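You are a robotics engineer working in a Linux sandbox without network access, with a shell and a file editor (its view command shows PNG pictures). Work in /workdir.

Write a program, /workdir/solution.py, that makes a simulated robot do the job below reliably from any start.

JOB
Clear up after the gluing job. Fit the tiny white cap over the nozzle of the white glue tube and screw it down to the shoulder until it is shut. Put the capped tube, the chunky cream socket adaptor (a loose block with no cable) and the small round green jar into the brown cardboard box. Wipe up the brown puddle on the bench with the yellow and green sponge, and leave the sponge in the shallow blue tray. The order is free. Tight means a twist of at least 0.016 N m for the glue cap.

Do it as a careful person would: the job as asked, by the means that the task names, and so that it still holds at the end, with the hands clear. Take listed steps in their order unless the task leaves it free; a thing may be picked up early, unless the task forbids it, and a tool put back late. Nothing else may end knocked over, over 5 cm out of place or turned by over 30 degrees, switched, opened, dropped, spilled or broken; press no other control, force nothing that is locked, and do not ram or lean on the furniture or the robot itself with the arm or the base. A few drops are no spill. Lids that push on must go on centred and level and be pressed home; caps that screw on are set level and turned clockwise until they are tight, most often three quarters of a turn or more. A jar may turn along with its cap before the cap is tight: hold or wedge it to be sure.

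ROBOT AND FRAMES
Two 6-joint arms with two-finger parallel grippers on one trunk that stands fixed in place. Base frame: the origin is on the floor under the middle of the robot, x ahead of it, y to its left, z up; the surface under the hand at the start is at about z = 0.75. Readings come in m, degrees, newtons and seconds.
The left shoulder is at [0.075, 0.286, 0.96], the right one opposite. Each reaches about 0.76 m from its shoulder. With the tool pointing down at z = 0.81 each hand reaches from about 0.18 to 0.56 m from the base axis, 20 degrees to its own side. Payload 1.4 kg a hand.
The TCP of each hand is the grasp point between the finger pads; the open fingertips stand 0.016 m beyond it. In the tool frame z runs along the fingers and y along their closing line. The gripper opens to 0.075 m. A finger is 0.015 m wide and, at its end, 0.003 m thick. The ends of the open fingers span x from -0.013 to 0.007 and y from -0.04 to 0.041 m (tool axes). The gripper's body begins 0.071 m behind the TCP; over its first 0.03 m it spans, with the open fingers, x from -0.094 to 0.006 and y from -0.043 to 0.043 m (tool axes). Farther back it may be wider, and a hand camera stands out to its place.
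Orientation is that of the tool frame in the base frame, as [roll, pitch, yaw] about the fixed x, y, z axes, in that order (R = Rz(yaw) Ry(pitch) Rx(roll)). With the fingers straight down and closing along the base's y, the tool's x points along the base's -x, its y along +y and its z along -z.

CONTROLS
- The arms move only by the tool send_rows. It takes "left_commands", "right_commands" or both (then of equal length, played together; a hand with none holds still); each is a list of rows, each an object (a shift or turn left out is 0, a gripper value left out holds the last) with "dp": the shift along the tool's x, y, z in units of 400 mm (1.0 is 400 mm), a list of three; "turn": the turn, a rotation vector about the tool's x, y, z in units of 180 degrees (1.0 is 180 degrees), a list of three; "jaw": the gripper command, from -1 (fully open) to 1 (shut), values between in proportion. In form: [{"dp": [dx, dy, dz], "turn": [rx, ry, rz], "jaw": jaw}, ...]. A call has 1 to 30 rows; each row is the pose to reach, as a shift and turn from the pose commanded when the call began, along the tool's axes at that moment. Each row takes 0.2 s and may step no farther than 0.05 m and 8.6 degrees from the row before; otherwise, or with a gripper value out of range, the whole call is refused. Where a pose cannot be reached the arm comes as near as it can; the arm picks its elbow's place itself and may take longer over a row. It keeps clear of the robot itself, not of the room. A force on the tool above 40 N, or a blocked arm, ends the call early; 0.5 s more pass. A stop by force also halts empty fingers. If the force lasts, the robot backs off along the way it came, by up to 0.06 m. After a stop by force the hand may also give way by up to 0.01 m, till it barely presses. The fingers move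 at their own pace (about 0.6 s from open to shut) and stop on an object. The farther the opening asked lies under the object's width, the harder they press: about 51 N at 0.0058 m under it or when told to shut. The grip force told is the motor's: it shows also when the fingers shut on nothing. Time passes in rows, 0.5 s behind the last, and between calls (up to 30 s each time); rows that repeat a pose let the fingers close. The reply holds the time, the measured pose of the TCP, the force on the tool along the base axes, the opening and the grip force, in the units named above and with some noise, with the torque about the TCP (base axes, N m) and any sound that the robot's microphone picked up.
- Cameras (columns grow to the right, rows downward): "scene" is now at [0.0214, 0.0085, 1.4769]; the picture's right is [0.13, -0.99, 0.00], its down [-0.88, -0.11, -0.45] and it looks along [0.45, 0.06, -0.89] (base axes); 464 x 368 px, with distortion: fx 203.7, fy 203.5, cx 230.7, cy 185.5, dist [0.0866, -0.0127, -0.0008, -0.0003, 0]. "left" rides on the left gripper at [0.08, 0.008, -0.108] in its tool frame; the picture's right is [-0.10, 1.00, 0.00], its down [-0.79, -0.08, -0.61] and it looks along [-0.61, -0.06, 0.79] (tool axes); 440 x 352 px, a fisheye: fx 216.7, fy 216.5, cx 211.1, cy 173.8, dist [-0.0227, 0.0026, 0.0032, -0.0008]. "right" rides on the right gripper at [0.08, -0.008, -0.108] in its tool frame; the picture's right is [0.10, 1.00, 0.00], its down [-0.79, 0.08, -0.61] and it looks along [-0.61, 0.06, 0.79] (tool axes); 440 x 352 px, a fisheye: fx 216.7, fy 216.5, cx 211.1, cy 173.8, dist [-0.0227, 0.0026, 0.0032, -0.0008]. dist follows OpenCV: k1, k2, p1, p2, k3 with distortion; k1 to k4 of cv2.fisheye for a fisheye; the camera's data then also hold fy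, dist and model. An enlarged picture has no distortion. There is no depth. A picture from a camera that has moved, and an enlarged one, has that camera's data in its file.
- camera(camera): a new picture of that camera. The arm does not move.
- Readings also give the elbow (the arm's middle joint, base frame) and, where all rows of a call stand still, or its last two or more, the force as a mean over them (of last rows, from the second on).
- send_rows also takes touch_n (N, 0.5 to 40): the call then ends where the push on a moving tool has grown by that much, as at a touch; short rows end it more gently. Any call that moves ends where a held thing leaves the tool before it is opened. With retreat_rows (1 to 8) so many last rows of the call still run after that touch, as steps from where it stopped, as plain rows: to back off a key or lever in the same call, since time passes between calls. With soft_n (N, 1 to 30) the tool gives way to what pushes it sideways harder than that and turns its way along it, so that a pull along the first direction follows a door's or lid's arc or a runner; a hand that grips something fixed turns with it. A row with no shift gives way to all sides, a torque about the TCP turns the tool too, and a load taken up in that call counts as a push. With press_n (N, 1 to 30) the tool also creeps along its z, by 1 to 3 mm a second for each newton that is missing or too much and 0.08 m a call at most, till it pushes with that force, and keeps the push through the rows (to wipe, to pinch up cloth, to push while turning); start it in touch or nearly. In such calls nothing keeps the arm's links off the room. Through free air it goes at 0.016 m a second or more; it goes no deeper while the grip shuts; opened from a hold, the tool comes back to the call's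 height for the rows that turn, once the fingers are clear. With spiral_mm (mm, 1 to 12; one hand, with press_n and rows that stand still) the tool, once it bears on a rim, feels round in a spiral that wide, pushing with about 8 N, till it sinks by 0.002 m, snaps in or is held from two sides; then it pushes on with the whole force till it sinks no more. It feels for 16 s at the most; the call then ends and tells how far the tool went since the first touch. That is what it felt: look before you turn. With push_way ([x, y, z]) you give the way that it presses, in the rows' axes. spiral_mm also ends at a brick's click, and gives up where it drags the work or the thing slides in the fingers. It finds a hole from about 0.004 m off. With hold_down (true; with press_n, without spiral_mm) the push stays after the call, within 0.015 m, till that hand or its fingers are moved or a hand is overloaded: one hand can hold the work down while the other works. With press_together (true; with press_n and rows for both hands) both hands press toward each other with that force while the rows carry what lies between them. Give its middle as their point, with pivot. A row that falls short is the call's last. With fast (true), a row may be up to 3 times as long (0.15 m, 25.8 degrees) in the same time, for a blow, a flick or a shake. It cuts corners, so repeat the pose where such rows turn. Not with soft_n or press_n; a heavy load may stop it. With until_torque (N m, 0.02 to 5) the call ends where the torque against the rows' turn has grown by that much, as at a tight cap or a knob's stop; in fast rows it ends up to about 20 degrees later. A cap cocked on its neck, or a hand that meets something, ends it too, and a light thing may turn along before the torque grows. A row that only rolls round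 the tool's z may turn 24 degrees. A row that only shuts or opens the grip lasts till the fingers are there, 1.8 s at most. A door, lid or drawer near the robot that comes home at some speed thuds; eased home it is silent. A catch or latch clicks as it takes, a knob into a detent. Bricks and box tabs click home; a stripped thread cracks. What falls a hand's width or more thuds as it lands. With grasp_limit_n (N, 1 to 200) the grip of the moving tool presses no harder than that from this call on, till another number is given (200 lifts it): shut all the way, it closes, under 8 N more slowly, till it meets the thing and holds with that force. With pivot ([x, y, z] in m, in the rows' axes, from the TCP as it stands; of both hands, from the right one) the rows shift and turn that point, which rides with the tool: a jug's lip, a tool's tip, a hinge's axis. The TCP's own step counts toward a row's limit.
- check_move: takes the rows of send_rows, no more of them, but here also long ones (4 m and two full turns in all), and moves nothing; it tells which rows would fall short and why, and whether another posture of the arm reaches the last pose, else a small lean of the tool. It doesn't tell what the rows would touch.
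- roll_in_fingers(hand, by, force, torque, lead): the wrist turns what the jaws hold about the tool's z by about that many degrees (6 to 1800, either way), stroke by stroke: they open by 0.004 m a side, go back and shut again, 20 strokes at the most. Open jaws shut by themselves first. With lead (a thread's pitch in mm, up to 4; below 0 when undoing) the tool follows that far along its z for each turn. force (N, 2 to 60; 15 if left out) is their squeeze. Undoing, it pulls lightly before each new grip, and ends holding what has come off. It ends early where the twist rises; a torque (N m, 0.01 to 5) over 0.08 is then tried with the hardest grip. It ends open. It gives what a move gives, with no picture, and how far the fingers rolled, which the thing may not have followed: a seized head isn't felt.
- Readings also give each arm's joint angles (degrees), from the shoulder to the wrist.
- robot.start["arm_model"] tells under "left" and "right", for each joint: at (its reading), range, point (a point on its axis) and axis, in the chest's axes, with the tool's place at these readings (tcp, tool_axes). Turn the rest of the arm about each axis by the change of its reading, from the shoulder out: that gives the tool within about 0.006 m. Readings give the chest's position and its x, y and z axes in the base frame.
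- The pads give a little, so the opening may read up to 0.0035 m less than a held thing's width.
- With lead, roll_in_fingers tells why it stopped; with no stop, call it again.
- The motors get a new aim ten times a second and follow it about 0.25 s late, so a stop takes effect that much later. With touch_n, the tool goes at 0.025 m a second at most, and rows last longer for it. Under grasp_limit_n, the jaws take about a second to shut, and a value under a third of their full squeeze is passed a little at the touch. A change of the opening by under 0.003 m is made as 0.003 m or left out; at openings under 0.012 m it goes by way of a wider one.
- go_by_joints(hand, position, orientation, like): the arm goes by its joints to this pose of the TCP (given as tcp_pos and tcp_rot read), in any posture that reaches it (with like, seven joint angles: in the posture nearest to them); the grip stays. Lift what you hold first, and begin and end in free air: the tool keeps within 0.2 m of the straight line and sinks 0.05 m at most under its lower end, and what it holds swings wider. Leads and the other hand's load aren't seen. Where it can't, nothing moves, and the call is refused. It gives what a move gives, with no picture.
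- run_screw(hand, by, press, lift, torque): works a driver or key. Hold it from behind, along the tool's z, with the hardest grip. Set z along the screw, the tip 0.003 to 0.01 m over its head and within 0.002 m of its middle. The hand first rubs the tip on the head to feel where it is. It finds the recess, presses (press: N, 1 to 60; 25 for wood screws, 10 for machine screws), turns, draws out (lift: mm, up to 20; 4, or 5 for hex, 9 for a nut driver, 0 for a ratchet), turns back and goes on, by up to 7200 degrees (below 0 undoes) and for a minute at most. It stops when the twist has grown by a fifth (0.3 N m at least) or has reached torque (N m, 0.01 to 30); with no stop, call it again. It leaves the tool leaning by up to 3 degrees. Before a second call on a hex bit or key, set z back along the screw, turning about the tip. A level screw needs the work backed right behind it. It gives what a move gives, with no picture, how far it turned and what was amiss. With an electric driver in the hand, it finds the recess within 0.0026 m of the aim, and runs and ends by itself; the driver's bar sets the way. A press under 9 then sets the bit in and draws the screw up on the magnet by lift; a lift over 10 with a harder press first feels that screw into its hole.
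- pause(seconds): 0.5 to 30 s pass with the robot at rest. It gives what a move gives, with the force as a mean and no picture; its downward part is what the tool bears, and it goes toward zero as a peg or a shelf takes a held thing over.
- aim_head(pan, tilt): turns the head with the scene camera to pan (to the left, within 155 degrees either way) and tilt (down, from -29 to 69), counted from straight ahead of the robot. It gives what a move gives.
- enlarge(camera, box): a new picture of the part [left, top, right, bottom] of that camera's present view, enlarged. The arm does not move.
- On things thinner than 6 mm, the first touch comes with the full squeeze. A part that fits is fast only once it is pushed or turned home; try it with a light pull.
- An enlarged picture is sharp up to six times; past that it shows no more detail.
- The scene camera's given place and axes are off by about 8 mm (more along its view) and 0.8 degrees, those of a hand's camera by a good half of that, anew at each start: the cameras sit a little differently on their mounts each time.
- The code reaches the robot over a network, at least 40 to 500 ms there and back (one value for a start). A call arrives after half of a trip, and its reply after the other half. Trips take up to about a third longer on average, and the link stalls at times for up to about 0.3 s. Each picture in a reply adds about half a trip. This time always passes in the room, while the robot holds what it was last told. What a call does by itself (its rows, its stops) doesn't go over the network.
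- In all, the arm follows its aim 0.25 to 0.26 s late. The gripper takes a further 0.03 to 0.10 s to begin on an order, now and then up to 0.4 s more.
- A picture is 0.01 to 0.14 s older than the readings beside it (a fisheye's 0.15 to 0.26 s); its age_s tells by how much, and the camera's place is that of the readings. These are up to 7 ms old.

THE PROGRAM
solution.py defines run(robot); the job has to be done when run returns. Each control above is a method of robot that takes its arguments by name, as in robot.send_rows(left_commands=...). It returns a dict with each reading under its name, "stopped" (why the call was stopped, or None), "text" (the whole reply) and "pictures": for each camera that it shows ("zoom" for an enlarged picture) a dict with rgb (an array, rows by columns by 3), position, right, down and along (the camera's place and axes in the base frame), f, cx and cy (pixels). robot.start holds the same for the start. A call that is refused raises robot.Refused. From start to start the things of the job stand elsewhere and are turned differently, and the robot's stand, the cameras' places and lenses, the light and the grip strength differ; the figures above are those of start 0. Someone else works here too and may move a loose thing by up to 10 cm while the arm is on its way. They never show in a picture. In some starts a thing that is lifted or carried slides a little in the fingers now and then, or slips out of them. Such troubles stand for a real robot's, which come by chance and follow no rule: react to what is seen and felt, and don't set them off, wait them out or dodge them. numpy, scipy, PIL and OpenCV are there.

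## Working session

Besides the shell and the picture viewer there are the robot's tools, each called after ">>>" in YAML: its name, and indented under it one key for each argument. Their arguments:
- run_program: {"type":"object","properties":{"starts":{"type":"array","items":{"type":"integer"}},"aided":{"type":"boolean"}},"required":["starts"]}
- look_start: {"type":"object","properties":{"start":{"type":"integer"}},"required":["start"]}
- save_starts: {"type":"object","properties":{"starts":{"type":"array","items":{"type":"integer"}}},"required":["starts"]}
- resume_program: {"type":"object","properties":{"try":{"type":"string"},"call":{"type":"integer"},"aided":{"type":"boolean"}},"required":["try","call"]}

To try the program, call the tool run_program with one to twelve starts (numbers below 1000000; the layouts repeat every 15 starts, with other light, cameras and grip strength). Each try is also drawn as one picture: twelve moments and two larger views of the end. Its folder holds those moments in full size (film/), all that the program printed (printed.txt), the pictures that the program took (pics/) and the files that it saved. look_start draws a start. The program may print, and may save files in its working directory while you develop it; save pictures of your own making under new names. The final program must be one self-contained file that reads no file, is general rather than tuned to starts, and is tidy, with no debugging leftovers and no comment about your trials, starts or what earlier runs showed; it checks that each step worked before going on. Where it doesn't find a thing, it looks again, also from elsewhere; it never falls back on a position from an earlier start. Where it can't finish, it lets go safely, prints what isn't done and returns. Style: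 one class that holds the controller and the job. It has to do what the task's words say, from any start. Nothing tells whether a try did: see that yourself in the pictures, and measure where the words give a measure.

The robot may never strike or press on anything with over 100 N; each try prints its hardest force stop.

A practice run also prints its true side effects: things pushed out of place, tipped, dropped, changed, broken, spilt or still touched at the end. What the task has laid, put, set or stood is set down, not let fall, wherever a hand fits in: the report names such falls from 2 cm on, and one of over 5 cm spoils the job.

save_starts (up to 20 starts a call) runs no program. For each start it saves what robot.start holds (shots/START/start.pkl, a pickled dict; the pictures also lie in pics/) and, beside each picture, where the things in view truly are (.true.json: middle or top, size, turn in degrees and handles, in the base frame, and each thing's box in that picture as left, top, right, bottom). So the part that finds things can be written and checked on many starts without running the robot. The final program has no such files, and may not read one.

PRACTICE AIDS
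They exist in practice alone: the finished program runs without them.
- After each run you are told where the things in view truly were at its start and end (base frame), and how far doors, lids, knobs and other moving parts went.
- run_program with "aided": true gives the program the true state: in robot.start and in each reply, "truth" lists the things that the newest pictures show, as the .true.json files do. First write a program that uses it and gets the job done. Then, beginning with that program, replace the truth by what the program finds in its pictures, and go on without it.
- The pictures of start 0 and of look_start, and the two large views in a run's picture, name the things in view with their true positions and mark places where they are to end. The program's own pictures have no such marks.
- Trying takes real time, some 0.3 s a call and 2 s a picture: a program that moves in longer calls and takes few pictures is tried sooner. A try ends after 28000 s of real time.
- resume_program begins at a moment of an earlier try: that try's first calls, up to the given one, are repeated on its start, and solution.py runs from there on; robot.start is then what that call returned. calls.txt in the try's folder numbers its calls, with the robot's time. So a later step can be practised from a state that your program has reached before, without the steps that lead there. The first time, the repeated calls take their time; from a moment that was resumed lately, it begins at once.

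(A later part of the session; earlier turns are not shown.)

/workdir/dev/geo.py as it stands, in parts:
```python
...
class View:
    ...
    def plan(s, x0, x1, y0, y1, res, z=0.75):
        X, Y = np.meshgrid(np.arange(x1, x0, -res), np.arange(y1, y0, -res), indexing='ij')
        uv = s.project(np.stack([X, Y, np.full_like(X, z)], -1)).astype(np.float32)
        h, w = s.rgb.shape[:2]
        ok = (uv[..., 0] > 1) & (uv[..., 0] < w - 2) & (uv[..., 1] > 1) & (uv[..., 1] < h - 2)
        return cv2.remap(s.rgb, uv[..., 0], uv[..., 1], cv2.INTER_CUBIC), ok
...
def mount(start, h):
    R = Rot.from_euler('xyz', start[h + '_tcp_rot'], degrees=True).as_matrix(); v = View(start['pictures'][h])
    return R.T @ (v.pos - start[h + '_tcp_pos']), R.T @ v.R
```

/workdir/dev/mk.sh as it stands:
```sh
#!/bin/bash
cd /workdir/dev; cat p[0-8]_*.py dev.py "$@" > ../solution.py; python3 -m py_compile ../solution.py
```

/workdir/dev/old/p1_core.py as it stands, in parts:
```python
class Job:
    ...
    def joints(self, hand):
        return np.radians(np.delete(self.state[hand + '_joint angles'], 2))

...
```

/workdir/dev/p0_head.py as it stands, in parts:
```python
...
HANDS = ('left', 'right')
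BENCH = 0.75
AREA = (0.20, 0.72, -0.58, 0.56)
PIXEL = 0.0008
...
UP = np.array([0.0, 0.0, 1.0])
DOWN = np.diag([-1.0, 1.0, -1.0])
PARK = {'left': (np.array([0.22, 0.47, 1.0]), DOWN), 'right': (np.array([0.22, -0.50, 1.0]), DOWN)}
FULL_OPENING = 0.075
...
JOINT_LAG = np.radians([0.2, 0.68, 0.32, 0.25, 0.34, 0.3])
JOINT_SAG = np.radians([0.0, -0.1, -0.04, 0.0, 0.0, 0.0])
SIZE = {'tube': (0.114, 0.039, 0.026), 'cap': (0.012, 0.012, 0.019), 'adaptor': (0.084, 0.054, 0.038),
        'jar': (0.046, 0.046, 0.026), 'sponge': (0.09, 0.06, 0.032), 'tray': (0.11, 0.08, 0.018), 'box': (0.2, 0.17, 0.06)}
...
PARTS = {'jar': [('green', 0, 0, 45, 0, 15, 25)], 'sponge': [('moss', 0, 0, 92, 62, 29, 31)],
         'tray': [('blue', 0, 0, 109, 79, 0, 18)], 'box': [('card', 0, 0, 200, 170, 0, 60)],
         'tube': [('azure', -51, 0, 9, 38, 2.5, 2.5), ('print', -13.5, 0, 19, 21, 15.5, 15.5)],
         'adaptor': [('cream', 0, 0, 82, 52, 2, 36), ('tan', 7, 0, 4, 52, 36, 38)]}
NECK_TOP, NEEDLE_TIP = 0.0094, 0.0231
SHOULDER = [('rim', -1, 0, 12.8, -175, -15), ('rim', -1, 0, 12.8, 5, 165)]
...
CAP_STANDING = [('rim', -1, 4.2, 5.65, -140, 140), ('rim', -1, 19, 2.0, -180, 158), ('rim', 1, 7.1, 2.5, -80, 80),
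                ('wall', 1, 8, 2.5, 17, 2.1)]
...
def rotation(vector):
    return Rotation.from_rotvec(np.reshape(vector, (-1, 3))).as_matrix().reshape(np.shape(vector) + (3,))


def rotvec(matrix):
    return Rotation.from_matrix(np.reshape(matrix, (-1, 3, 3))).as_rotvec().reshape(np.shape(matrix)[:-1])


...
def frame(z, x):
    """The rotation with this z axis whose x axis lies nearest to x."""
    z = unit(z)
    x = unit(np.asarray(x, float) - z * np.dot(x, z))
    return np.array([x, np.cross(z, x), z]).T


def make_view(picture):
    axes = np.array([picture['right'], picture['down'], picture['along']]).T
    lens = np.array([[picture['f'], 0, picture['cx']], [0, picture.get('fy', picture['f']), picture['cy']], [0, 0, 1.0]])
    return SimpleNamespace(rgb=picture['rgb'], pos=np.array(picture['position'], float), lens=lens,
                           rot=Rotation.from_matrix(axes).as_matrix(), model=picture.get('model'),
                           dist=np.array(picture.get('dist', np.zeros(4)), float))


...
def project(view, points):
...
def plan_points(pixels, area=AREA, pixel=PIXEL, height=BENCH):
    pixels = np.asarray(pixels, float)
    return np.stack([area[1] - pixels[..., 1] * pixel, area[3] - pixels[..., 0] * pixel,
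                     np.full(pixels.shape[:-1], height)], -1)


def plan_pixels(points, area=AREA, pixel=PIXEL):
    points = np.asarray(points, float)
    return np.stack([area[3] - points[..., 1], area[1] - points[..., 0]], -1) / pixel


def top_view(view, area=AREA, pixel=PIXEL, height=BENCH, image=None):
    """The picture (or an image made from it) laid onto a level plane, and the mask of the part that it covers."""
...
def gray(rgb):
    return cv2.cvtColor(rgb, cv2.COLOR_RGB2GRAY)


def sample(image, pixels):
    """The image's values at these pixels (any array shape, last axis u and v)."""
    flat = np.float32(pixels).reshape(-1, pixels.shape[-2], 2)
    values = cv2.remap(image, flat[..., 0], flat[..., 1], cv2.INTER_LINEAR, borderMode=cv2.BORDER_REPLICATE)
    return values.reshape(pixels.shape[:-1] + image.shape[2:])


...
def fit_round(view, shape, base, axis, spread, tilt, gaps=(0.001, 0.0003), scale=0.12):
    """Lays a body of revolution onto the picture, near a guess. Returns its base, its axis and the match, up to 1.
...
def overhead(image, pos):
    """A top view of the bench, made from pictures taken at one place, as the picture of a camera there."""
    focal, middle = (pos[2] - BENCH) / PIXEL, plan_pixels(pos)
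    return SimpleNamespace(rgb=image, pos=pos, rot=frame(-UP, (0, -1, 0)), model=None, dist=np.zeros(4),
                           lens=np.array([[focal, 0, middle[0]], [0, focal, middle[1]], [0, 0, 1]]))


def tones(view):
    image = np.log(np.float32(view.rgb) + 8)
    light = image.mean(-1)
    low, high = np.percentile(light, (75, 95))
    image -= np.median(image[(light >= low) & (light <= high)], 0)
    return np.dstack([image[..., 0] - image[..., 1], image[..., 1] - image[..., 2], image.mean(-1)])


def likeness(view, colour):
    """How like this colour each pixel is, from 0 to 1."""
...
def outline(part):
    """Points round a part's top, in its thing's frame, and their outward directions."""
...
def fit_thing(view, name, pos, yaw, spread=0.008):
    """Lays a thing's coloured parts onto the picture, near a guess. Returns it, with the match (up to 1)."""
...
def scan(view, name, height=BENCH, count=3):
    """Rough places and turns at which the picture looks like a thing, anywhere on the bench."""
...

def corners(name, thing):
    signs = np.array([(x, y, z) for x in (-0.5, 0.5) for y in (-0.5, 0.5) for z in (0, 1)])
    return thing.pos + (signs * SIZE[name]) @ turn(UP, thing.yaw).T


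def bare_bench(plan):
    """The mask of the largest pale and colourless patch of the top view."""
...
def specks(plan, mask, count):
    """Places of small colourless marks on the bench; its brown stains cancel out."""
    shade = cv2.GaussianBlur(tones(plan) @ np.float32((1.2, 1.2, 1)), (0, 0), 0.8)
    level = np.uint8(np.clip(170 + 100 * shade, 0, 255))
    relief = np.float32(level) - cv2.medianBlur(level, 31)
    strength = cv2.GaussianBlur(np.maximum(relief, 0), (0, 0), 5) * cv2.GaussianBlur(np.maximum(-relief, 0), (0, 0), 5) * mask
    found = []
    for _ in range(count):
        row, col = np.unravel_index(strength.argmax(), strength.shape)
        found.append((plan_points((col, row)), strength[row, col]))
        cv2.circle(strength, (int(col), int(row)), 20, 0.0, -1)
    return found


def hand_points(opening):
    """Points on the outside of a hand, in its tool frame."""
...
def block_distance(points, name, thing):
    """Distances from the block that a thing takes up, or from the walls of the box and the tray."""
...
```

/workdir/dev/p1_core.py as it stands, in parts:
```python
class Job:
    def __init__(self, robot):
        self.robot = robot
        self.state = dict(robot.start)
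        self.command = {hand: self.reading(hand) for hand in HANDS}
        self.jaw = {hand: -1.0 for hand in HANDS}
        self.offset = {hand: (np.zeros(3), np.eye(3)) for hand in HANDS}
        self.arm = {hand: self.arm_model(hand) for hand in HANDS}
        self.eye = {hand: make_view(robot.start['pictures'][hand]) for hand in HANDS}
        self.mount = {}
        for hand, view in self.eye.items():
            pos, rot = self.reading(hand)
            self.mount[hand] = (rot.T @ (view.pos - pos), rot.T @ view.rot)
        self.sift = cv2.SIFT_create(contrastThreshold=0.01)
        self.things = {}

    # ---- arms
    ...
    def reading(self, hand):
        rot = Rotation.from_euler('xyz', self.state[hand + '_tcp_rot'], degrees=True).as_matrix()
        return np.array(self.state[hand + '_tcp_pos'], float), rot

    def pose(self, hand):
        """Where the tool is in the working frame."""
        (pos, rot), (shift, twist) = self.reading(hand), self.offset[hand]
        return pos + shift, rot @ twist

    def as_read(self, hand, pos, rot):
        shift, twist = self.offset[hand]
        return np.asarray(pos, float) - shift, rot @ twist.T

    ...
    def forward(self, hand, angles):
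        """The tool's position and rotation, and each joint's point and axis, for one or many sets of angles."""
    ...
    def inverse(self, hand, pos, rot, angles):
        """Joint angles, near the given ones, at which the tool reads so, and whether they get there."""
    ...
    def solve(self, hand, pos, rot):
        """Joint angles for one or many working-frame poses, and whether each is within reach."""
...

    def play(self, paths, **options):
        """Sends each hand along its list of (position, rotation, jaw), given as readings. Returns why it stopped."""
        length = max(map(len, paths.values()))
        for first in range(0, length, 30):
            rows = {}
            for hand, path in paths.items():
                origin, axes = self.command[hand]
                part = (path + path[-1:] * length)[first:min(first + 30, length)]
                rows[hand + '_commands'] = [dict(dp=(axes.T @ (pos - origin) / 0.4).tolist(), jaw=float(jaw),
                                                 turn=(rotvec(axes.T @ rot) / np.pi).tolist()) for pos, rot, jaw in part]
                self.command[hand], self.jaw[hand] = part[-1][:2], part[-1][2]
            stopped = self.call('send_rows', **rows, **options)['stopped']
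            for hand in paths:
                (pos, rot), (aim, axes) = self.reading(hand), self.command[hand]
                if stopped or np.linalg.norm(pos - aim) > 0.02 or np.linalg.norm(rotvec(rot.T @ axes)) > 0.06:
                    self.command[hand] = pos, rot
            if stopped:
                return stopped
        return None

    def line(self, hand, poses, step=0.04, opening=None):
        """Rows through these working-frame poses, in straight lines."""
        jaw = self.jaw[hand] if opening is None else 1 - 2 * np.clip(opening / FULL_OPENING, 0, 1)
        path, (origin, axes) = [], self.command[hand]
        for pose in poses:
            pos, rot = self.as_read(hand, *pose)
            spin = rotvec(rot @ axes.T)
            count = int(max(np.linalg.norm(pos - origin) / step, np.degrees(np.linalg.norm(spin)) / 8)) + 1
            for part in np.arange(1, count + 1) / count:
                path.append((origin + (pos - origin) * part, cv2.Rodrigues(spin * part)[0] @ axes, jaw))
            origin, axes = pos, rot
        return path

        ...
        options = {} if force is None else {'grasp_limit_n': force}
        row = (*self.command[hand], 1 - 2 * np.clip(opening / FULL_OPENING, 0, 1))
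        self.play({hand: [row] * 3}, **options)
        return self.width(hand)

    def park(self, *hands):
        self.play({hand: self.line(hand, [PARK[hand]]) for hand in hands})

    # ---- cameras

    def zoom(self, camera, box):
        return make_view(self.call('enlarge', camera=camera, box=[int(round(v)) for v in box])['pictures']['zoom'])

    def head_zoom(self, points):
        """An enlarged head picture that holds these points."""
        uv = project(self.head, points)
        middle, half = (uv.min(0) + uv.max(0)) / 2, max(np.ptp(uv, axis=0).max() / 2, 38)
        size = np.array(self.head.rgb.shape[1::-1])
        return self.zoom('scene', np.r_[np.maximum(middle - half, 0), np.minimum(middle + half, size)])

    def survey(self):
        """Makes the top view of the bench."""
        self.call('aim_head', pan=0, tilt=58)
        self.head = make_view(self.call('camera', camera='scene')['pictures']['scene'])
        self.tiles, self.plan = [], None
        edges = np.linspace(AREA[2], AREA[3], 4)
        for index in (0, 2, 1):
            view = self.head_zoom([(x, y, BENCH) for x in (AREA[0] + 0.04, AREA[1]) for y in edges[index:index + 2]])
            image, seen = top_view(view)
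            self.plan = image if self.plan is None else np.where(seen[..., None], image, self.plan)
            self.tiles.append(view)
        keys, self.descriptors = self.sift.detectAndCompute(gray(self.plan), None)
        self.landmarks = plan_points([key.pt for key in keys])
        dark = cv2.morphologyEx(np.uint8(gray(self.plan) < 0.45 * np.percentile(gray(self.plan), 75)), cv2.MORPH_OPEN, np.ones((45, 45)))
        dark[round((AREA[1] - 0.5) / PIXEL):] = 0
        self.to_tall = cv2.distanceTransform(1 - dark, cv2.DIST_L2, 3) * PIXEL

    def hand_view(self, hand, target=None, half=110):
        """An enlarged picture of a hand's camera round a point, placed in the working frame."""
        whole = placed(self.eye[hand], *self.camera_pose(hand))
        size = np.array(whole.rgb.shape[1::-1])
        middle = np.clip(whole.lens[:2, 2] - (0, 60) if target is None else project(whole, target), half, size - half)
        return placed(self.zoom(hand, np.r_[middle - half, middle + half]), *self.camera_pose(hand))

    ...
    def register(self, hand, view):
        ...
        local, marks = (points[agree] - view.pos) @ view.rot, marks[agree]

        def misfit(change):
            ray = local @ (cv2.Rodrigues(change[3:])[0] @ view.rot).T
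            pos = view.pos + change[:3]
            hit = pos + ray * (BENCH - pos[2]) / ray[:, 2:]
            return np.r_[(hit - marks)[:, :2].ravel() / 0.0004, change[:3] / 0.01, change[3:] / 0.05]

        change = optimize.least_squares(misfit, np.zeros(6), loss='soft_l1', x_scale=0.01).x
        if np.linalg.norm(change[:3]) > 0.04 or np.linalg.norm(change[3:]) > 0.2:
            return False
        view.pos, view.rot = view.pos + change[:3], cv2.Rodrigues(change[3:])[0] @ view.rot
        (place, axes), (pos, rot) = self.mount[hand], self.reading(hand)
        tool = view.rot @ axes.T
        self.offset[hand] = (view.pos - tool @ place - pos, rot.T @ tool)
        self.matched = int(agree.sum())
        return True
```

```bash
cd /workdir/dev; mkdir -p old2; cp p*.py dev.py old2/; python3 - <<'E'
s = open('p0_head.py').read()
s = s.replace('''SIZE = {''', '''# How far off the joints' zeros, the place and turn of the working frame and the turn of a hand's camera may be.
DOUBT = np.r_[np.radians([1, 1, 1.5, 3, 3, 3]), 0.012, 0.012, 0.008, np.radians([0.8] * 3 + [0.6] * 3)]
SIZE = {''')
s = s.replace('''NECK_TOP, NEEDLE_TIP''', '''LEAST_MATCH = {'jar': 0.4, 'sponge': 0.5, 'tray': 0.5, 'box': 0.35, 'tube': 0.38, 'adaptor': 0.4, 'cap': 0.6}
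# The fingertips' height over a thing's foot, the opening on the way in, the squeeze and the range of widths in the hold.
GRIPS = {'sponge': (0.011, 0.075, 8, 0.02, 0.064), 'jar': (0.006, 0.07, 15, 0.039, 0.049),
         'adaptor': (0.008, 0.075, 18, 0.045, 0.057), 'tube': (0.002, 0.06, 20, 0.022, 0.036),
         'cap': (0.0075, 0.025, 15, 0.003, 0.012)}
NECK_TOP, NEEDLE_TIP''')
s = s.replace('''def corners(name, thing):''', '''def locate(view, name, height=BENCH):
    """The best sight of a thing anywhere in the picture, or None."""
    best = max((fit_thing(view, name, *guess) for guess in scan(view, name, height)), key=lambda thing: thing.match)
    return best if best.match > LEAST_MATCH[name] else None


def carried(pos, yaw, local_pos, local_rot):
    """A pose that is given in a thing's frame, in the working frame. Takes one or many of each."""
    rot = turn(UP, yaw)
    return pos + (rot @ local_pos[..., None])[..., 0], rot @ local_rot


def corners(name, thing):''')
s = s.replace("        found.append((plan_points((col, row)), strength[row, col]))", "        found.append(plan_points((col, row)))")
open('p0_head.py', 'w').write(s)

s = open('p1_core.py').read()
s = s.replace('''        self.things = {}
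''', '''        self.sightings = {hand: [] for hand in HANDS}
        self.head = None
        self.things = {}
        self.packed = {}
        self.load = {hand: None for hand in HANDS}
''')
s = s.replace('''    def play(self, paths, **options):
        """Sends each hand along its list of (position, rotation, jaw), given as readings. Returns why it stopped."""
        length = max(map(len, paths.values()))
        for first in range(0, length, 30):
            rows = {}
            for hand, path in paths.items():
                origin, axes = self.command[hand]
                part = (path + path[-1:] * length)[first:min(first + 30, length)]
                rows[hand + '_commands'] = [dict(dp=(axes.T @ (pos - origin) / 0.4).tolist(), jaw=float(jaw),
                                                 turn=(rotvec(axes.T @ rot) / np.pi).tolist()) for pos, rot, jaw in part]
                self.command[hand], self.jaw[hand] = part[-1][:2], part[-1][2]
            stopped = self.call('send_rows', **rows, **options)['stopped']
            for hand in paths:
                (pos, rot), (aim, axes) = self.reading(hand), self.command[hand]
                if stopped or np.linalg.norm(pos - aim) > 0.02 or np.linalg.norm(rotvec(rot.T @ axes)) > 0.06:
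                    self.command[hand] = pos, rot
            if stopped:
                return stopped
        return None
''', '''    def flaws(self, hand, angles):
        """How the tool's place and turn change with each of the errors in DOUBT."""
        pos, rot, points, axes = self.forward(hand, angles)
        none, each = np.zeros((3, 3)), np.eye(3)
        return np.block([[np.cross(axes, pos - points).T, each, none, none], [axes.T, none, each, rot]])

    def expect(self, hand, angles):
        """Sets the hand's offset to what its sightings so far foretell at these joint angles."""
        effects, seen = [np.diag(1 / DOUBT)], [np.zeros(len(DOUBT))]
        for then, error in self.sightings[hand]:
            weight = np.repeat([500, 170], 3) / (0.3 + np.linalg.norm(angles - then))
            effects.append(self.flaws(hand, then) * weight[:, None])
            seen.append(error * weight)
        error = self.flaws(hand, angles) @ np.linalg.lstsq(np.concatenate(effects), np.concatenate(seen), rcond=None)[0]
        self.offset[hand] = error[:3], rotation(error[3:] @ self.forward(hand, angles)[1])

    def play(self, hand, path, **options):
        """Sends a hand along a list of (position, rotation, jaw), given as readings. Tells whether a torque ended it."""
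        for first in range(0, len(path), 30):
            (origin, axes), part = self.command[hand], path[first:first + 30]
            rows = [dict(dp=(axes.T @ (pos - origin) / 0.4).tolist(), turn=(rotvec(axes.T @ rot) / np.pi).tolist(),
                         jaw=float(jaw)) for pos, rot, jaw in part]
            reply = self.call('send_rows', **{hand + '_commands': rows}, **options)
            short = 'out of reach' in reply['text'] and 'row %d:' % len(rows) in reply['text']
            self.command[hand] = self.reading(hand) if reply['stopped'] or short else part[-1][:2]
            self.jaw[hand] = part[-1][2]
            if reply['stopped'] and 'until_torque' in options and 'torque' in reply['stopped']:
                return True
            if reply['stopped']:
                raise RuntimeError('the %s hand stopped: %s' % (hand, reply['stopped']))
        return False
''')
a = s.index('    def line(self'); b = s.index('    # ---- cameras')
s = s[:a] + s[b:]
a = s.index('    def survey(self'); b = s.index('    def hand_view')
s = s[:a] + s[b:]
s = s.replace('''        change = optimize.least_squares(misfit, np.zeros(6), loss='soft_l1', x_scale=0.01).x
        if np.linalg.norm(change[:3]) > 0.04 or np.linalg.norm(change[3:]) > 0.2:
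            return False''', '''        change = optimize.least_squares(misfit, np.zeros(6), loss='soft_l1', x_scale=0.01).x
        if np.linalg.norm(change[:3]) > 0.055 or np.linalg.norm(change[3:]) > 0.2 or np.median(np.abs(misfit(change))) > 1.5:
            return False''')
s = s.replace('''        self.matched = int(agree.sum())
''', '''        self.sightings[hand].append((self.angles(hand), np.r_[self.offset[hand][0], rotvec(tool @ rot.T)]))
        self.matched = int(agree.sum())
''')
open('p1_core.py', 'w').write(s)
E
cat >> p2_fing.py <<'E'

    def survey(self):
        """Parks the arms, makes the top view of the bench and finds the things and the free room in it."""
        for hand in HANDS:
            self.park(hand)
        if self.head is None:
            self.call('aim_head', pan=0, tilt=58)
            self.head = make_view(self.call('camera', camera='scene')['pictures']['scene'])
        image, edges = None, np.linspace(AREA[2], AREA[3], 4)
        for index in (0, 2, 1):
            tile, seen = top_view(self.head_zoom([(x, y, BENCH) for x in (AREA[0] + 0.04, AREA[1]) for y in edges[index:index + 2]]))
            image = tile if image is None else np.where(seen[..., None], tile, image)
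        self.plan = overhead(image, self.head.pos)
        self.find_things()
        bare = bare_bench(self.plan)
        for name, thing in self.things.items():
            cv2.fillConvexPoly(bare, cv2.convexHull(np.int32(project(self.plan, corners(name, thing)))), 0)
        self.room = cv2.distanceTransform(bare, cv2.DIST_L2, 3) * PIXEL
        keys, self.descriptors = self.sift.detectAndCompute(gray(image), bare)
        self.landmarks = plan_points([key.pt for key in keys])
        dark = cv2.morphologyEx(np.uint8(tones(self.plan)[..., 2] < -0.8), cv2.MORPH_OPEN, np.ones((45, 45)))
        dark[round((AREA[1] - 0.5) / PIXEL):] = 0
        dark[np.maximum(likeness(self.plan, 'card'), likeness(self.plan, 'moss')) + likeness(self.plan, 'blue') > 0.3] = 0
        self.to_tall = cv2.distanceTransform(1 - cv2.morphologyEx(dark, cv2.MORPH_OPEN, np.ones((31, 31))), cv2.DIST_L2, 3) * PIXEL
        self.find_cap()

    def find_things(self):
        self.things = {name: thing for name in PARTS for thing in [locate(self.plan, name)] if thing}
        tube = self.things.get('tube')
        if tube and 'adaptor' not in self.things and 'adaptor' not in self.packed:
            tube = self.things['tube'] = fit_thing(self.plan, 'tube', self.restacked(tube.pos), tube.yaw)
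            self.things['adaptor'] = SimpleNamespace(pos=np.r_[tube.pos[:2], BENCH], yaw=tube.yaw)
        self.place_packed()

    def restacked(self, pos):
        """Where the head would see the same tube if it lay on the adaptor instead of the bench, or the other way round."""
        height = BENCH + SIZE['adaptor'][2] * (pos[2] < BENCH + 0.01)
        return self.head.pos + (pos - self.head.pos) * (height - self.head.pos[2]) / (pos[2] - self.head.pos[2])

    def place_packed(self):
        box = self.things.get('box')
        for name, (pos, yaw) in self.packed.items() if box else ():
            self.things[name] = SimpleNamespace(pos=box.pos + turn(UP, box.yaw) @ pos, yaw=box.yaw + yaw)

    def find_cap(self):
        fits = [fit_round(self.plan, CAP_STANDING, pos, UP, (0.004, 0.004, 0), 0, (0.0015, 0.0008))
                for pos in specks(self.plan, self.room > 0.006, 14)]
        pos, _, match = max(fits, key=lambda fit: fit[2])
        if match > LEAST_MATCH['cap']:
            self.things['cap'] = SimpleNamespace(pos=pos, yaw=0.0, match=match)

    def look(self, hand, target, half=130):
        view = self.hand_view(hand, target, half)
        self.register(hand, view)
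        return view

    def calibrate(self, hand):
        """Finds where the hand's camera sits, by the fingertips against a bare part of the bench."""
        grid = plan_points(np.argwhere(self.room[::25, ::25] > 0.02)[:, ::-1] * 25)
        spots = grid + UP * 0.06
        marks = (np.linalg.norm(grid[:, None, :2] - self.landmarks[:, :2], axis=-1) < 0.07).sum(1)
        behind = np.min([sample(self.room, plan_pixels(grid + (-0.035, side, 0))[None])[0] for side in (-0.04, 0.04)], 0)
        cost = self.strain(hand, spots, np.broadcast_to(DOWN, (len(spots), 3, 3)), 0.05) - np.minimum(behind, 0.02) * 100 - np.minimum(marks, 300) / 300
        for _ in range(3):
            spot = spots[cost.argmin()]
            self.travel(hand, spot, DOWN, 0.05)
            self.grip(hand, 0.05)
            shift, match = self.fit_fingers(hand, self.hand_view(hand, self.pose(hand)[0], 75))
            if match > 0.6:
                self.mount[hand] = (self.mount[hand][0] + shift, self.mount[hand][1])
                if self.register(hand, self.hand_view(hand, spot - UP * 0.06, 130)):
                    return
            cost += 3 * (np.linalg.norm(spots - spot, axis=1) < 0.04)
        raise RuntimeError('the %s hand could not be located' % hand)
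E
cat > p3_move.py <<'E'

    # ---- moves

    def spaced(self, start, rows, step):
        """The rows, with more of them between any that lie too far apart."""
        path, (origin, axes) = [], start
        for pos, rot, jaw in rows:
            spin = rotvec(rot @ axes.T)
            count = int(max(np.linalg.norm(pos - origin) / step, np.degrees(np.linalg.norm(spin)) / 8.4)) + 1
            path += [(origin + (pos - origin) * part, rotation(spin * part) @ axes, jaw) for part in np.arange(1, count + 1) / count]
            origin, axes = pos, rot
        return path

    def led(self, hand, angles, change, deadband):
        """The reading to aim at for this change of the joints, each led by the lag that its friction causes."""
        return self.forward(hand, angles + change + JOINT_LAG * np.clip(change / deadband, -1, 1) + JOINT_SAG)[:2]

    def glide(self, hand, *poses, step=0.03, opening=None, **options):
        """Goes through these working-frame poses in straight lines."""
        jaw = self.jaw[hand] if opening is None else 1 - 2 * opening / FULL_OPENING
        rows, last = [], self.angles(hand)
        for pos, rot, _ in self.spaced(self.reading(hand), [(*self.as_read(hand, *pose), jaw) for pose in poses], step):
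            angles, _ = self.inverse(hand, pos, rot, last)
            rows.append((*self.led(hand, last, angles - last, 0.002), jaw))
            last = angles
        return self.play(hand, self.spaced(self.command[hand], rows, 0.048), **options)

    def trim(self, hand, pos, point=(0, 0, 0), across=0.0006, along=0.0015):
        """Brings a point of the tool to a place with the shoulder and the wrist, which stick less than the elbow."""
        for _ in range(6):
            now, rot = self.pose(hand)
            error = (pos - now) @ rot - point
            if np.linalg.norm(error[:2]) < across and abs(error[2]) < along:
                break
            angles, change = self.angles(hand), np.zeros(6)
            at, _, points, axes = self.forward(hand, angles)
            effect = rot.T @ np.cross(axes, at + rot @ point - points).T
            used, rows = ([3, 4], [0, 1]) if abs(error[2]) < along else ([1, 3, 4], [0, 1, 2])
            change[used] = np.clip(np.linalg.solve(effect[np.ix_(rows, used)], error[rows]), -0.04, 0.04)
            self.play(hand, self.spaced(self.command[hand], [(*self.led(hand, angles, change, 0.001), self.jaw[hand])], 0.048))

    def grip(self, hand, opening, force=None):
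        row = (*self.command[hand], 1 - 2 * min(opening / FULL_OPENING, 1))
        self.play(hand, [row] * 3, **({} if force is None else {'grasp_limit_n': force}))

    def travel(self, hand, pos, rot, opening=None):
        """Goes to a pose along a line in joint space, high enough that hand and load clear what stands on the way."""
        first, (last, reached), (shift, twist) = self.angles(hand), self.solve(hand, pos, rot), self.offset[hand]
        if not reached:
            raise RuntimeError('the %s hand cannot reach that far' % hand)
        parts = np.linspace(0, 1, int(np.abs(last - first).max() / 0.13) + 3)
        way, rots = self.forward(hand, first + (last - first) * parts[:, None])[:2]
        way, rots, body, load = way + shift, rots @ twist, hand_points(FULL_OPENING), self.load[hand]
        if load:
            body = np.r_[body, (footprint(load.name) - load.pos) @ load.rot]
        body = body @ np.swapaxes(rots, 1, 2)
        floor = (self.ground(way[:, None] + body, load and load.name) + 0.02 - body[..., 2]).max()
        way[:, 2] = np.maximum(way[0, 2] + (way[-1, 2] - way[0, 2]) * parts, floor)
        self.glide(hand, *[(way[0], rots[0])] * 2, *zip(way, rots), step=0.04)
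        self.expect(hand, last)
        self.glide(hand, (pos, rot), opening=opening)
        self.check_load(hand)

    def park(self, hand):
        """Takes a hand out of the head's view, and lets its aim start afresh from there."""
        pos, rot = PARK[hand]
        if np.linalg.norm(self.pose(hand)[0] - pos) > 0.04:
            if self.head is None:
                self.glide(hand, (pos, rot), step=0.04)
            else:
                self.travel(hand, pos, rot)
            self.call('go_by_joints', hand=hand, position=self.state[hand + '_tcp_pos'],
                      orientation=self.state[hand + '_tcp_rot'], like=self.state[hand + '_joint angles'], then=self.reading(hand))
E
cat > p4_plan.py <<'E'

    # ---- planning

    def ground(self, points, ignore):
        """The height of what stands under each point or near it."""
        height = BENCH + 0.14 * (sample(self.to_tall, plan_pixels(points)) < 0.02)
        for name, thing in self.things.items():
            beyond = np.abs((points - thing.pos) @ turn(UP, thing.yaw)) - np.array(SIZE[name]) / 2
            near = (beyond[..., :2].max(-1) < 0.025) & (name != ignore)
            height = np.maximum(height, near * (thing.pos[2] + SIZE[name][2]))
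        return height

    def clearance(self, points, ignore=()):
        """How far each set of points stays from the things on the bench."""
        gaps = [block_distance(points, name, thing) for name, thing in self.things.items() if name not in ignore]
        tall = sample(self.to_tall, plan_pixels(points))
        return np.min(gaps + [np.hypot(tall, np.maximum(points[..., 2] - BENCH - 0.14, 0))], 0).min(-1)

    def strain(self, hand, pos, rot, opening, ignore=(), rise=0.07):
        """Cost of working at each of these poses: it grows near other things and near the limits of the joints."""
        cost = 0.0
        for lift in (0, rise):
            angles, reached = self.solve(hand, pos + UP * lift, rot)
            room = np.degrees(np.abs(self.arm[hand].limits - angles[..., None]).min(-1))
            cost = cost + np.where(reached, 0, 100) + (np.maximum([8, 8, 28, 8, 8, 15] - room, 0) ** 2).sum(-1) / 500
        points = pos[..., None, :] + hand_points(opening) @ np.swapaxes(rot, -1, -2)
        gap = np.minimum(self.clearance(points, ignore), points[..., 16:, 2].min(-1) - BENCH)
        return cost + (np.maximum(0.02 - gap, 0) / 0.01) ** 3

    def holds(self, name, upright):
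        """Tool poses that take a thing, in the thing's frame, and the cost of their lean."""
        yaws = np.arange(0, 360, 20) if name in ('jar', 'cap') else (0,) if upright and name == 'tube' else (0, 180)
        leans = ((0,), (0,)) if upright else (np.arange(-40, 41, 8), (-8, -4, 0, 4, 8))
        yaw, pitch, roll = (grid.ravel() for grid in np.meshgrid(yaws, *leans))
        rot = turn(UP, yaw) @ DOWN @ turn((1, 0, 0), roll) @ turn((0, 1, 0), pitch)
        lowest = (hand_points(SIZE[name][1])[[0, 1, 8, 9]] @ np.swapaxes(rot, 1, 2))[..., 2].min(-1)
        return UP * (GRIPS[name][0] + 0.001 - lowest)[:, None], rot, (pitch / 30) ** 2 + (roll / 7) ** 2

    def best_holds(self, hand, name, upright=False):
        """A few good holds on a thing where it lies, the best first."""
        thing, (pos, rot, cost) = self.things[name], self.holds(name, upright)
        ignore = (name, 'adaptor') if thing.pos[2] > BENCH + 0.02 else (name,)
        cost = cost + self.strain(hand, *carried(thing.pos, thing.yaw, pos, rot), GRIPS[name][1], ignore)
        return [SimpleNamespace(name=name, pos=pos[k], rot=rot[k], cost=cost[k]) for k in np.argsort(cost)[:8]]

    def best_place(self, hand, hold, places):
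        """The best of the places (positions, turns, costs) for a thing that is held so, with the cost."""
        pos, yaw, cost = places
        opening = min(GRIPS[hold.name][4] + 0.012, FULL_OPENING)
        ignore = (hold.name, 'tray') if hold.name == 'sponge' else (hold.name,)
        cost = cost + self.strain(hand, *carried(pos, yaw, hold.pos, hold.rot), opening, ignore)
        return SimpleNamespace(pos=pos[cost.argmin()], yaw=yaw[cost.argmin()], cost=cost.min())

    def best_hold(self, hand, name, places):
        """The hold that serves best both to take a thing and to set it at one of the places."""
        holds = self.best_holds(hand, name)
        for hold in holds:
            hold.cost += self.best_place(hand, hold, places).cost
        return min(holds, key=lambda hold: hold.cost)

    def roomy(self, name, pos, yaws, margin):
        """All pairs of these positions and turns at which a thing fits, with their outlines and a cost for tight ones."""
        pos, yaw = np.repeat(pos, len(yaws), 0), np.tile(yaws, len(pos))
        points = pos[:, None] + footprint(name) @ np.swapaxes(turn(UP, yaw), 1, 2) + UP * 0.008
        gap = self.clearance(points, (name,))
        fits = gap > min(0.006, gap.max() - 0.002)
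        return pos[fits], yaw[fits], points[fits], (np.maximum(margin - gap[fits], 0) / 0.008) ** 2

    def bench_places(self, name, near):
        """Free places on the bare bench, the nearer to a point the better."""
        grid = plan_points(np.argwhere(self.room[::25, ::25] > SIZE[name][1] / 2 + 0.008)[:, ::-1] * 25)
        grid = grid[np.argsort(np.linalg.norm(grid - near, axis=1))[:160]]
        pos, yaw, points, cost = self.roomy(name, grid, np.arange(0, 360, 30.0), 0.03)
        edge = sample(self.room, plan_pixels(points)).min(-1)
        cost = cost + (np.maximum(0.02 - edge, 0) / 0.008) ** 2 + 4 * np.linalg.norm(pos - near, axis=1)
        best = np.argsort(cost)[:900]
        return pos[best], yaw[best], cost[best]

    def box_places(self, name):
        """Free places on the floor of the box, the farther from its middle the better, which leaves room for more."""
        box = self.things['box']
        local = np.array([(x, y, 0.003) for x in np.linspace(-0.063, 0.063, 15) for y in np.linspace(-0.048, 0.048, 13)])
        pos, yaw, points, cost = self.roomy(name, box.pos + local @ turn(UP, box.yaw).T, box.yaw + np.arange(0, 360, 90), 0.016)
        inside = (np.abs((points - box.pos) @ turn(UP, box.yaw))[..., :2] < np.array(SIZE['box'][:2]) / 2).all((1, 2))
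        return pos, yaw, cost + 100 * ~inside - 12 * np.linalg.norm(pos - box.pos, axis=1)

    def tray_places(self):
        tray = self.things['tray']
        return np.array([tray.pos + UP * 0.002] * 2), tray.yaw + np.array([0, 180]), np.zeros(2)
E
cat > p5_hand.py <<'E'

    # ---- taking and setting down

    def check_load(self, hand):
        load = self.load[hand]
        if load and not GRIPS[load.name][3] < self.width(hand) < GRIPS[load.name][4]:
            raise RuntimeError('the %s is not held well' % load.name)

    def sight(self, hand, name):
        """Checks with the hand's camera that a thing is still where it was, and notes its exact place."""
        old = self.things[name]
        view = self.look(hand, old.pos + UP * SIZE[name][2] / 2)
        if name == 'cap':
            pos, _, match = fit_round(self.hand_view(hand, old.pos, 40), CAP_STANDING, old.pos, UP, (0.003, 0.003, 0), 0)
            new = SimpleNamespace(pos=pos, yaw=old.yaw, match=match)
        else:
            guesses = [old.pos, self.restacked(old.pos)] if name == 'tube' else [old.pos]
            fits = [(fit_thing(view, name, guess, old.yaw), guess) for guess in guesses]
            new, guess = max(fits, key=lambda fit: fit[0].match - 10 * np.linalg.norm(fit[0].pos - fit[1]))
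            new.yaw = old.yaw if name == 'jar' else new.yaw
            old = SimpleNamespace(pos=guess, yaw=old.yaw)
        if new.match < LEAST_MATCH[name] or np.linalg.norm(new.pos - old.pos) > 0.02:
            raise RuntimeError('the %s is not where it was' % name)
        self.things[name] = new
        return new

    def pick(self, hand, hold):
        """Takes a thing with this hold and lifts it a little."""
        name, (_, opening, force, _, _) = hold.name, GRIPS[hold.name]
        if hold.cost > 30:
            raise RuntimeError('the %s hand has no way to take the %s' % (hand, name))
        thing = self.things[name]
        pos, rot = carried(thing.pos, thing.yaw, hold.pos, hold.rot)
        self.travel(hand, pos + UP * 0.07, rot, opening)
        thing = self.sight(hand, name)
        pos, rot = carried(thing.pos, thing.yaw, hold.pos, hold.rot)
        self.glide(hand, (pos + UP * (SIZE[name][2] + 0.006), rot), step=0.02)
        thing = self.sight(hand, name)
        pos, rot = carried(thing.pos, thing.yaw, hold.pos, hold.rot)
        self.glide(hand, (pos + UP * (SIZE[name][2] + 0.003), rot), (pos + UP * 0.002, rot), step=0.012)
        if np.linalg.norm(self.pose(hand)[0] - pos) > 0.011:
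            raise RuntimeError('something is in the way at the %s' % name)
        self.trim(hand, pos, across=0.0006 if name == 'cap' else 0.0015)
        self.grip(hand, 0, force)
        pos, rot = self.pose(hand)
        level, closing = turn(UP, thing.yaw), hold.rot[:, 1]
        local = (pos - thing.pos) @ level
        self.load[hand] = SimpleNamespace(name=name, pos=local - closing * ((local - hold.pos) @ closing), rot=level.T @ rot)
        self.packed.pop(name, None)
        self.check_load(hand)
        self.glide(hand, (pos + UP * 0.025, rot), step=0.012)
        self.check_load(hand)

    def put(self, hand, place):
        """Sets the hand's load down at a place, lets go and rises."""
        load = self.load[hand]
        pos, rot = carried(place.pos, place.yaw, load.pos, load.rot)
        self.glide(hand, (np.r_[pos[:2], self.pose(hand)[0][2]], rot), (pos + UP * 0.015, rot), step=0.02)
        self.glide(hand, (pos, rot), step=0.006)
        self.check_load(hand)
        if self.pose(hand)[0][2] - pos[2] > 0.012:
            raise RuntimeError('something is in the way under the %s' % load.name)
        self.grip(hand, GRIPS[load.name][4] + 0.01)
        self.things[load.name], self.load[hand] = SimpleNamespace(pos=place.pos, yaw=place.yaw), None
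        self.glide(hand, (pos + UP * 0.075, rot), step=0.015)

    def put_on_bench(self, hand, places):
        load = self.load[hand]
        place = self.best_place(hand, load, places)
        pos, rot = carried(place.pos, place.yaw, load.pos, load.rot)
        self.travel(hand, pos + UP * 0.025, rot)
        self.look(hand, place.pos)
        self.put(hand, place)

    def put_into(self, hand, container, places):
        """Sets the hand's load down in the box or the tray, wherever that has got to."""
        load, rise = self.load[hand], UP * (SIZE[container][2] + 0.025)
        for _ in range(4):
            old, place = self.things[container], self.best_place(hand, load, places())
            if place.cost > 30:
                break
            pos, rot = carried(place.pos, place.yaw, load.pos, load.rot)
            self.travel(hand, pos + rise, rot)
            view = self.look(hand, old.pos, 170)
            new = fit_thing(view, container, old.pos, old.yaw)
            other = locate(view, container)
            if other and other.match > new.match + 0.03:
                new, other.yaw = other, old.yaw + (other.yaw - old.yaw + 90) % 180 - 90
            if new.match < LEAST_MATCH[container]:
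                break
            self.things[container] = new
            self.place_packed()
            if np.linalg.norm(new.pos - old.pos) < 0.015 and abs(new.yaw - old.yaw) < 8:
                place.pos = new.pos + turn(UP, new.yaw - old.yaw) @ (place.pos - old.pos)
                place.yaw += new.yaw - old.yaw
                return self.put(hand, place)
        raise RuntimeError('the %s cannot be set into the %s' % (load.name, container))
E
python3 - <<'E'
s = open('/workdir/dev/p3_move.py').read()
s = s.replace('''            self.call('go_by_joints', hand=hand, position=self.state[hand + '_tcp_pos'],
                      orientation=self.state[hand + '_tcp_rot'], like=self.state[hand + '_joint angles'], then=self.reading(hand))
''', '''            self.command[hand] = self.reading(hand)
            self.call('go_by_joints', hand=hand, position=self.state[hand + '_tcp_pos'],
                      orientation=self.state[hand + '_tcp_rot'], like=self.state[hand + '_joint angles'])
''')
open('/workdir/dev/p3_move.py', 'w').write(s)
s = open('/workdir/dev/p0_head.py').read()
s = s.replace('''def corners(name, thing):''', '''def footprint(name):
    """Points round a thing's foot, in its own frame."""
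    length, width = np.multiply(SIZE[name][:2], 1000)
    points = outline((None, 0, 0, length, width * (length != width), 0, 0))[0][::2]
    return points if length == width else np.r_[points, corners(name, SimpleNamespace(pos=np.zeros(3), yaw=0.0))[::2]]


def corners(name, thing):''')
open('/workdir/dev/p0_head.py', 'w').write(s)
E
cat > dev.py <<'E'

import pickle, time
np.set_printoptions(suppress=True, precision=4, linewidth=200)
def mm(v): return np.round(np.asarray(v) * 1000, 1)
TNAMES = {'tube': 'screen glue tube', 'cap': 'glue cap', 'adaptor': 'cream socket adaptor', 'jar': 'flux jar', 'sponge': 'sponge', 'tray': 'parts tray', 'box': 'box for repaired phones'}
LOG = open('log.txt', 'w', buffering=1)
def log(*a): print(*a, file=LOG)
class Dev(Job):
    count = 0
    def __init__(self, robot):
        self.truth = {}
        self.note(robot.start)
        super().__init__(robot)
    def note(self, reply):
        for t in reply.get('truth') or []:
            if 'centre' in t: self.truth[t['name']] = t
    def call(self, control, **a):
        r = super().call(control, **a)
        self.count += 1
        self.note(r)
        if control not in ('enlarge', 'camera', 'aim_head'):
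            for h in [h for h in HANDS if h + '_commands' in a or a.get('hand') == h]:
                p, R = self.reading(h)
                log('#%d %.0fs %s %s' % (self.count, r['clock'], control[:4], h[0]), len(a.get(h + '_commands', ())), 'at', mm(self.pose(h)[0]), 'F', r[h + '_ft_force'], 'w', r[h + '_width'], r[h + '_gripper_force'], r['stopped'] or '', {k: v for k, v in a.items() if 'commands' not in k and control == 'send_rows'} or '')
            extra = [l for l in r['text'].split('\n') if not l.startswith(('left_', 'right_', 'left joints', 'right joints', 'chest', 'head', 'clock'))]
            if extra: log('    TEXT', extra)
        return r
    def register(self, hand, view):
        before = self.offset[hand]
        ok = super().register(hand, view)
        log('  reg', hand, ok and self.matched, mm(self.offset[hand][0]), 'change', mm(self.offset[hand][0] - before[0]), np.degrees(rotvec(before[1].T @ self.offset[hand][1])).round(1))
        self.keep(hand[0], view=SimpleNamespace(**{k: v for k, v in vars(view).items() if k != 'likeness'}), hand=hand)
        return ok
    def fit_fingers(self, hand, view):
        r = super().fit_fingers(hand, view); log('  fingers', hand, mm(r[0]), round(r[1], 2)); return r
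    def survey(self):
        t0 = time.time(); super().survey()
        log('SURVEY #%d %.0fs' % (self.count, time.time() - t0), ' '.join('%s %s %.0f q%.2f' % (n, mm(t.pos).round(), t.yaw, getattr(t, 'match', 0)) for n, t in self.things.items()))
        self.keep('survey', plan=self.plan.rgb, head=self.head)
    def sight(self, hand, name):
        old = self.things[name]; t = super().sight(hand, name)
        log('  sight', name, mm(t.pos - old.pos), '%.1f q%.2f' % (t.yaw - old.yaw, t.match)); return t
    def pick(self, hand, hold):
        log('PICK', hand, hold.name, 'cost %.1f' % hold.cost, 'z', hold.rot[:, 2].round(2), 'x', hold.rot[:, 0].round(2)); super().pick(hand, hold); self.tr(hold.name)
    def put(self, hand, place):
        name = self.load[hand].name
        log('PUT', hand, name, mm(place.pos), '%.0f cost %.1f' % (place.yaw, place.cost)); super().put(hand, place)
    def keep(self, tag, **data):
        pickle.dump(dict(data, truth=dict(self.truth), pose={h: self.pose(h) for h in HANDS}, things=dict(self.things), load=dict(self.load), mount=dict(self.mount), state={k: v for k, v in self.state.items() if k not in ('pictures', 'text')}), open('k%03d_%s.pkl' % (self.count, tag), 'wb'))
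    def tr(self, *names):
        for n in names:
            t = self.truth.get(TNAMES[n])
            if t: log('  truth', n, t['centre'], 'yaw', t.get('yaw'), 'tilt', t.get('tilt'), t.get('foot_top_z'))
    def checkpoint(self, **extra):
        vars(self.plan).pop('likeness', None)
        d = {k: v for k, v in self.__dict__.items() if k not in ('robot', 'sift')}
        pickle.dump((d, extra), open('cp%03d.pkl' % self.count, 'wb')); log('checkpoint', self.count); print('checkpoint', self.count)
    @classmethod
    def resume(cls, robot, path):
        self = cls.__new__(cls); d, extra = pickle.load(open(path, 'rb'))
        self.__dict__.update(d); self.robot = robot; self.sift = cv2.SIFT_create(contrastThreshold=0.01)
        return self, SimpleNamespace(**extra)
E
cat > e12.py <<'E'
def run(robot):
    j = Dev(robot)
    j.survey(); j.calibrate('right')
    j.pick('right', j.best_hold('right', 'sponge', j.tray_places()))
    j.checkpoint()
    wet = cv2.morphologyEx(np.uint8(likeness(j.plan, 'brown') > 0.5) * (j.room == 0), cv2.MORPH_OPEN, np.ones((15, 15)))
    c = plan_points(np.median(np.argwhere(wet), 0)[::-1]); print(c)
    load = j.load['right']
    place = j.best_place('right', load, (np.array([c] * 2), np.array([0., 180.]), np.zeros(2)))
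    pos, rot = carried(c, place.yaw, load.pos, load.rot)
    def peek():
        j.travel('right', pos + [0, -0.15, 0.03], rot); j.head_zoom([c + (0.09, 0.12, 0), c - (0.09, 0.12, 0)])
    peek()
    for depth in (0.0, 0.003, 0.006):
        j.travel('right', pos + [0, -0.07, 0.02], rot); j.look('right', c)
        j.glide('right', (pos + [0, -0.07, -depth], rot), step=0.008)
        j.glide('right', (pos + [0, 0.07, -depth], rot), step=0.012); j.look('right', c); j.tr('sponge')
        j.glide('right', (pos + [0, 0.07, 0.03], rot))
        peek()
    j.put_into('right', 'tray', j.tray_places)
    j.survey()
E
./mk.sh e12.py
```

```text
(no output)
```

>>> run_program:
  starts: [0]
  aided: true

```text
start 0: the program crashed; ended at 88 s after 60 calls; force stops 0; side effects: sponge is still touched; picture: runs/019_start0/film.png
truly, at the start (base frame, m): screen glue tube middle [0.5, -0.058, 0.796], turned 89.0 degrees; box for repaired phones middle [0.429, 0.378, 0.78], turned 37.0 degrees; cream socket adaptor middle [0.5, -0.064, 0.769], turned 90.0 degrees; flux jar middle [0.52, 0.07, 0.762], turned 90.0 degrees; sponge middle [0.402, -0.338, 0.766]; parts tray top [0.52, -0.29, 0.751], turned 88.0 degrees; green flux lid middle [0.52, 0.07, 0.771], turned 90.0 degrees; parts tray middle [0.52, -0.29, 0.759], turned 90.0 degrees; yellow screwdriver middle [0.613, -0.178, 0.756], turned 87.0 degrees; hot air heat knob middle [0.569, -0.402, 0.808], turned to -0.0 degrees (shut -120.0, open 120.0); hot air station flex middle [0.613, -0.032, 0.757]; red screwdriver middle [0.636, -0.188, 0.756], turned 98.0 degrees; hot air station plug middle [0.61, 0.2, 0.783], turned 90.0 degrees; hot air switch middle [0.574, -0.445, 0.807], turned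 to 12.0 degrees (shut 12.0, open -12.0)
truly, at the end (base frame, m): screen glue tube middle [0.5, -0.058, 0.796], turned 89.0 degrees; box for repaired phones middle [0.429, 0.378, 0.78], turned 37.0 degrees; cream socket adaptor middle [0.5, -0.064, 0.769], turned 90.0 degrees; flux jar middle [0.52, 0.07, 0.762], turned 90.0 degrees; sponge middle [0.516, -0.286, 0.808]; parts tray top [0.52, -0.29, 0.751], turned 88.0 degrees; parts tray middle [0.52, -0.29, 0.759], turned 90.0 degrees; hot air heat knob middle [0.569, -0.402, 0.808], turned to -0.0 degrees (shut -120.0, open 120.0); yellow screwdriver middle [0.613, -0.178, 0.756], turned 87.0 degrees; red screwdriver middle [0.636, -0.188, 0.756], turned 98.0 degrees; hot air station middle [0.645, -0.416, 0.817], turned -90.0 degrees; hot air handpiece middle [0.684, -0.338, 0.795], turned -180.0 degrees; hot air cradle middle [0.693, -0.338, 0.78], turned 90.0 degrees; board brush middle [0.725, -0.17, 0.758], turned 94.0 degrees; hot air station flex middle [0.613, -0.032, 0.757]; loudspeaker module middle [0.805, -0.255, 0.752], turned 140.0 degrees
truly, parts that move: hot air heat knob turns from -120 (shut) to 120 (open) degrees: -0 at the start, -0 to -0 on the way, -0 at the end; hot air switch turns from 12 (shut) to -12 (open) degrees: 12 at the start, 12 to 12 on the way, 12 at the end
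checkpoint 24
[ 0.388 -0.132  0.75 ]
Traceback (most recent call last):
  File "solution.py", line 1012, in run
    j.put_into('right', 'tray', j.tray_places)
    ~~~~~~~~~~^^^^^^^^^^^^^^^^^^^^^^^^^^^^^^^^
  File "solution.py", line 930, in put_into
    raise RuntimeError('the %s cannot be set into the %s' % (load.name, container))
RuntimeError: the sponge cannot be set into the tray
```

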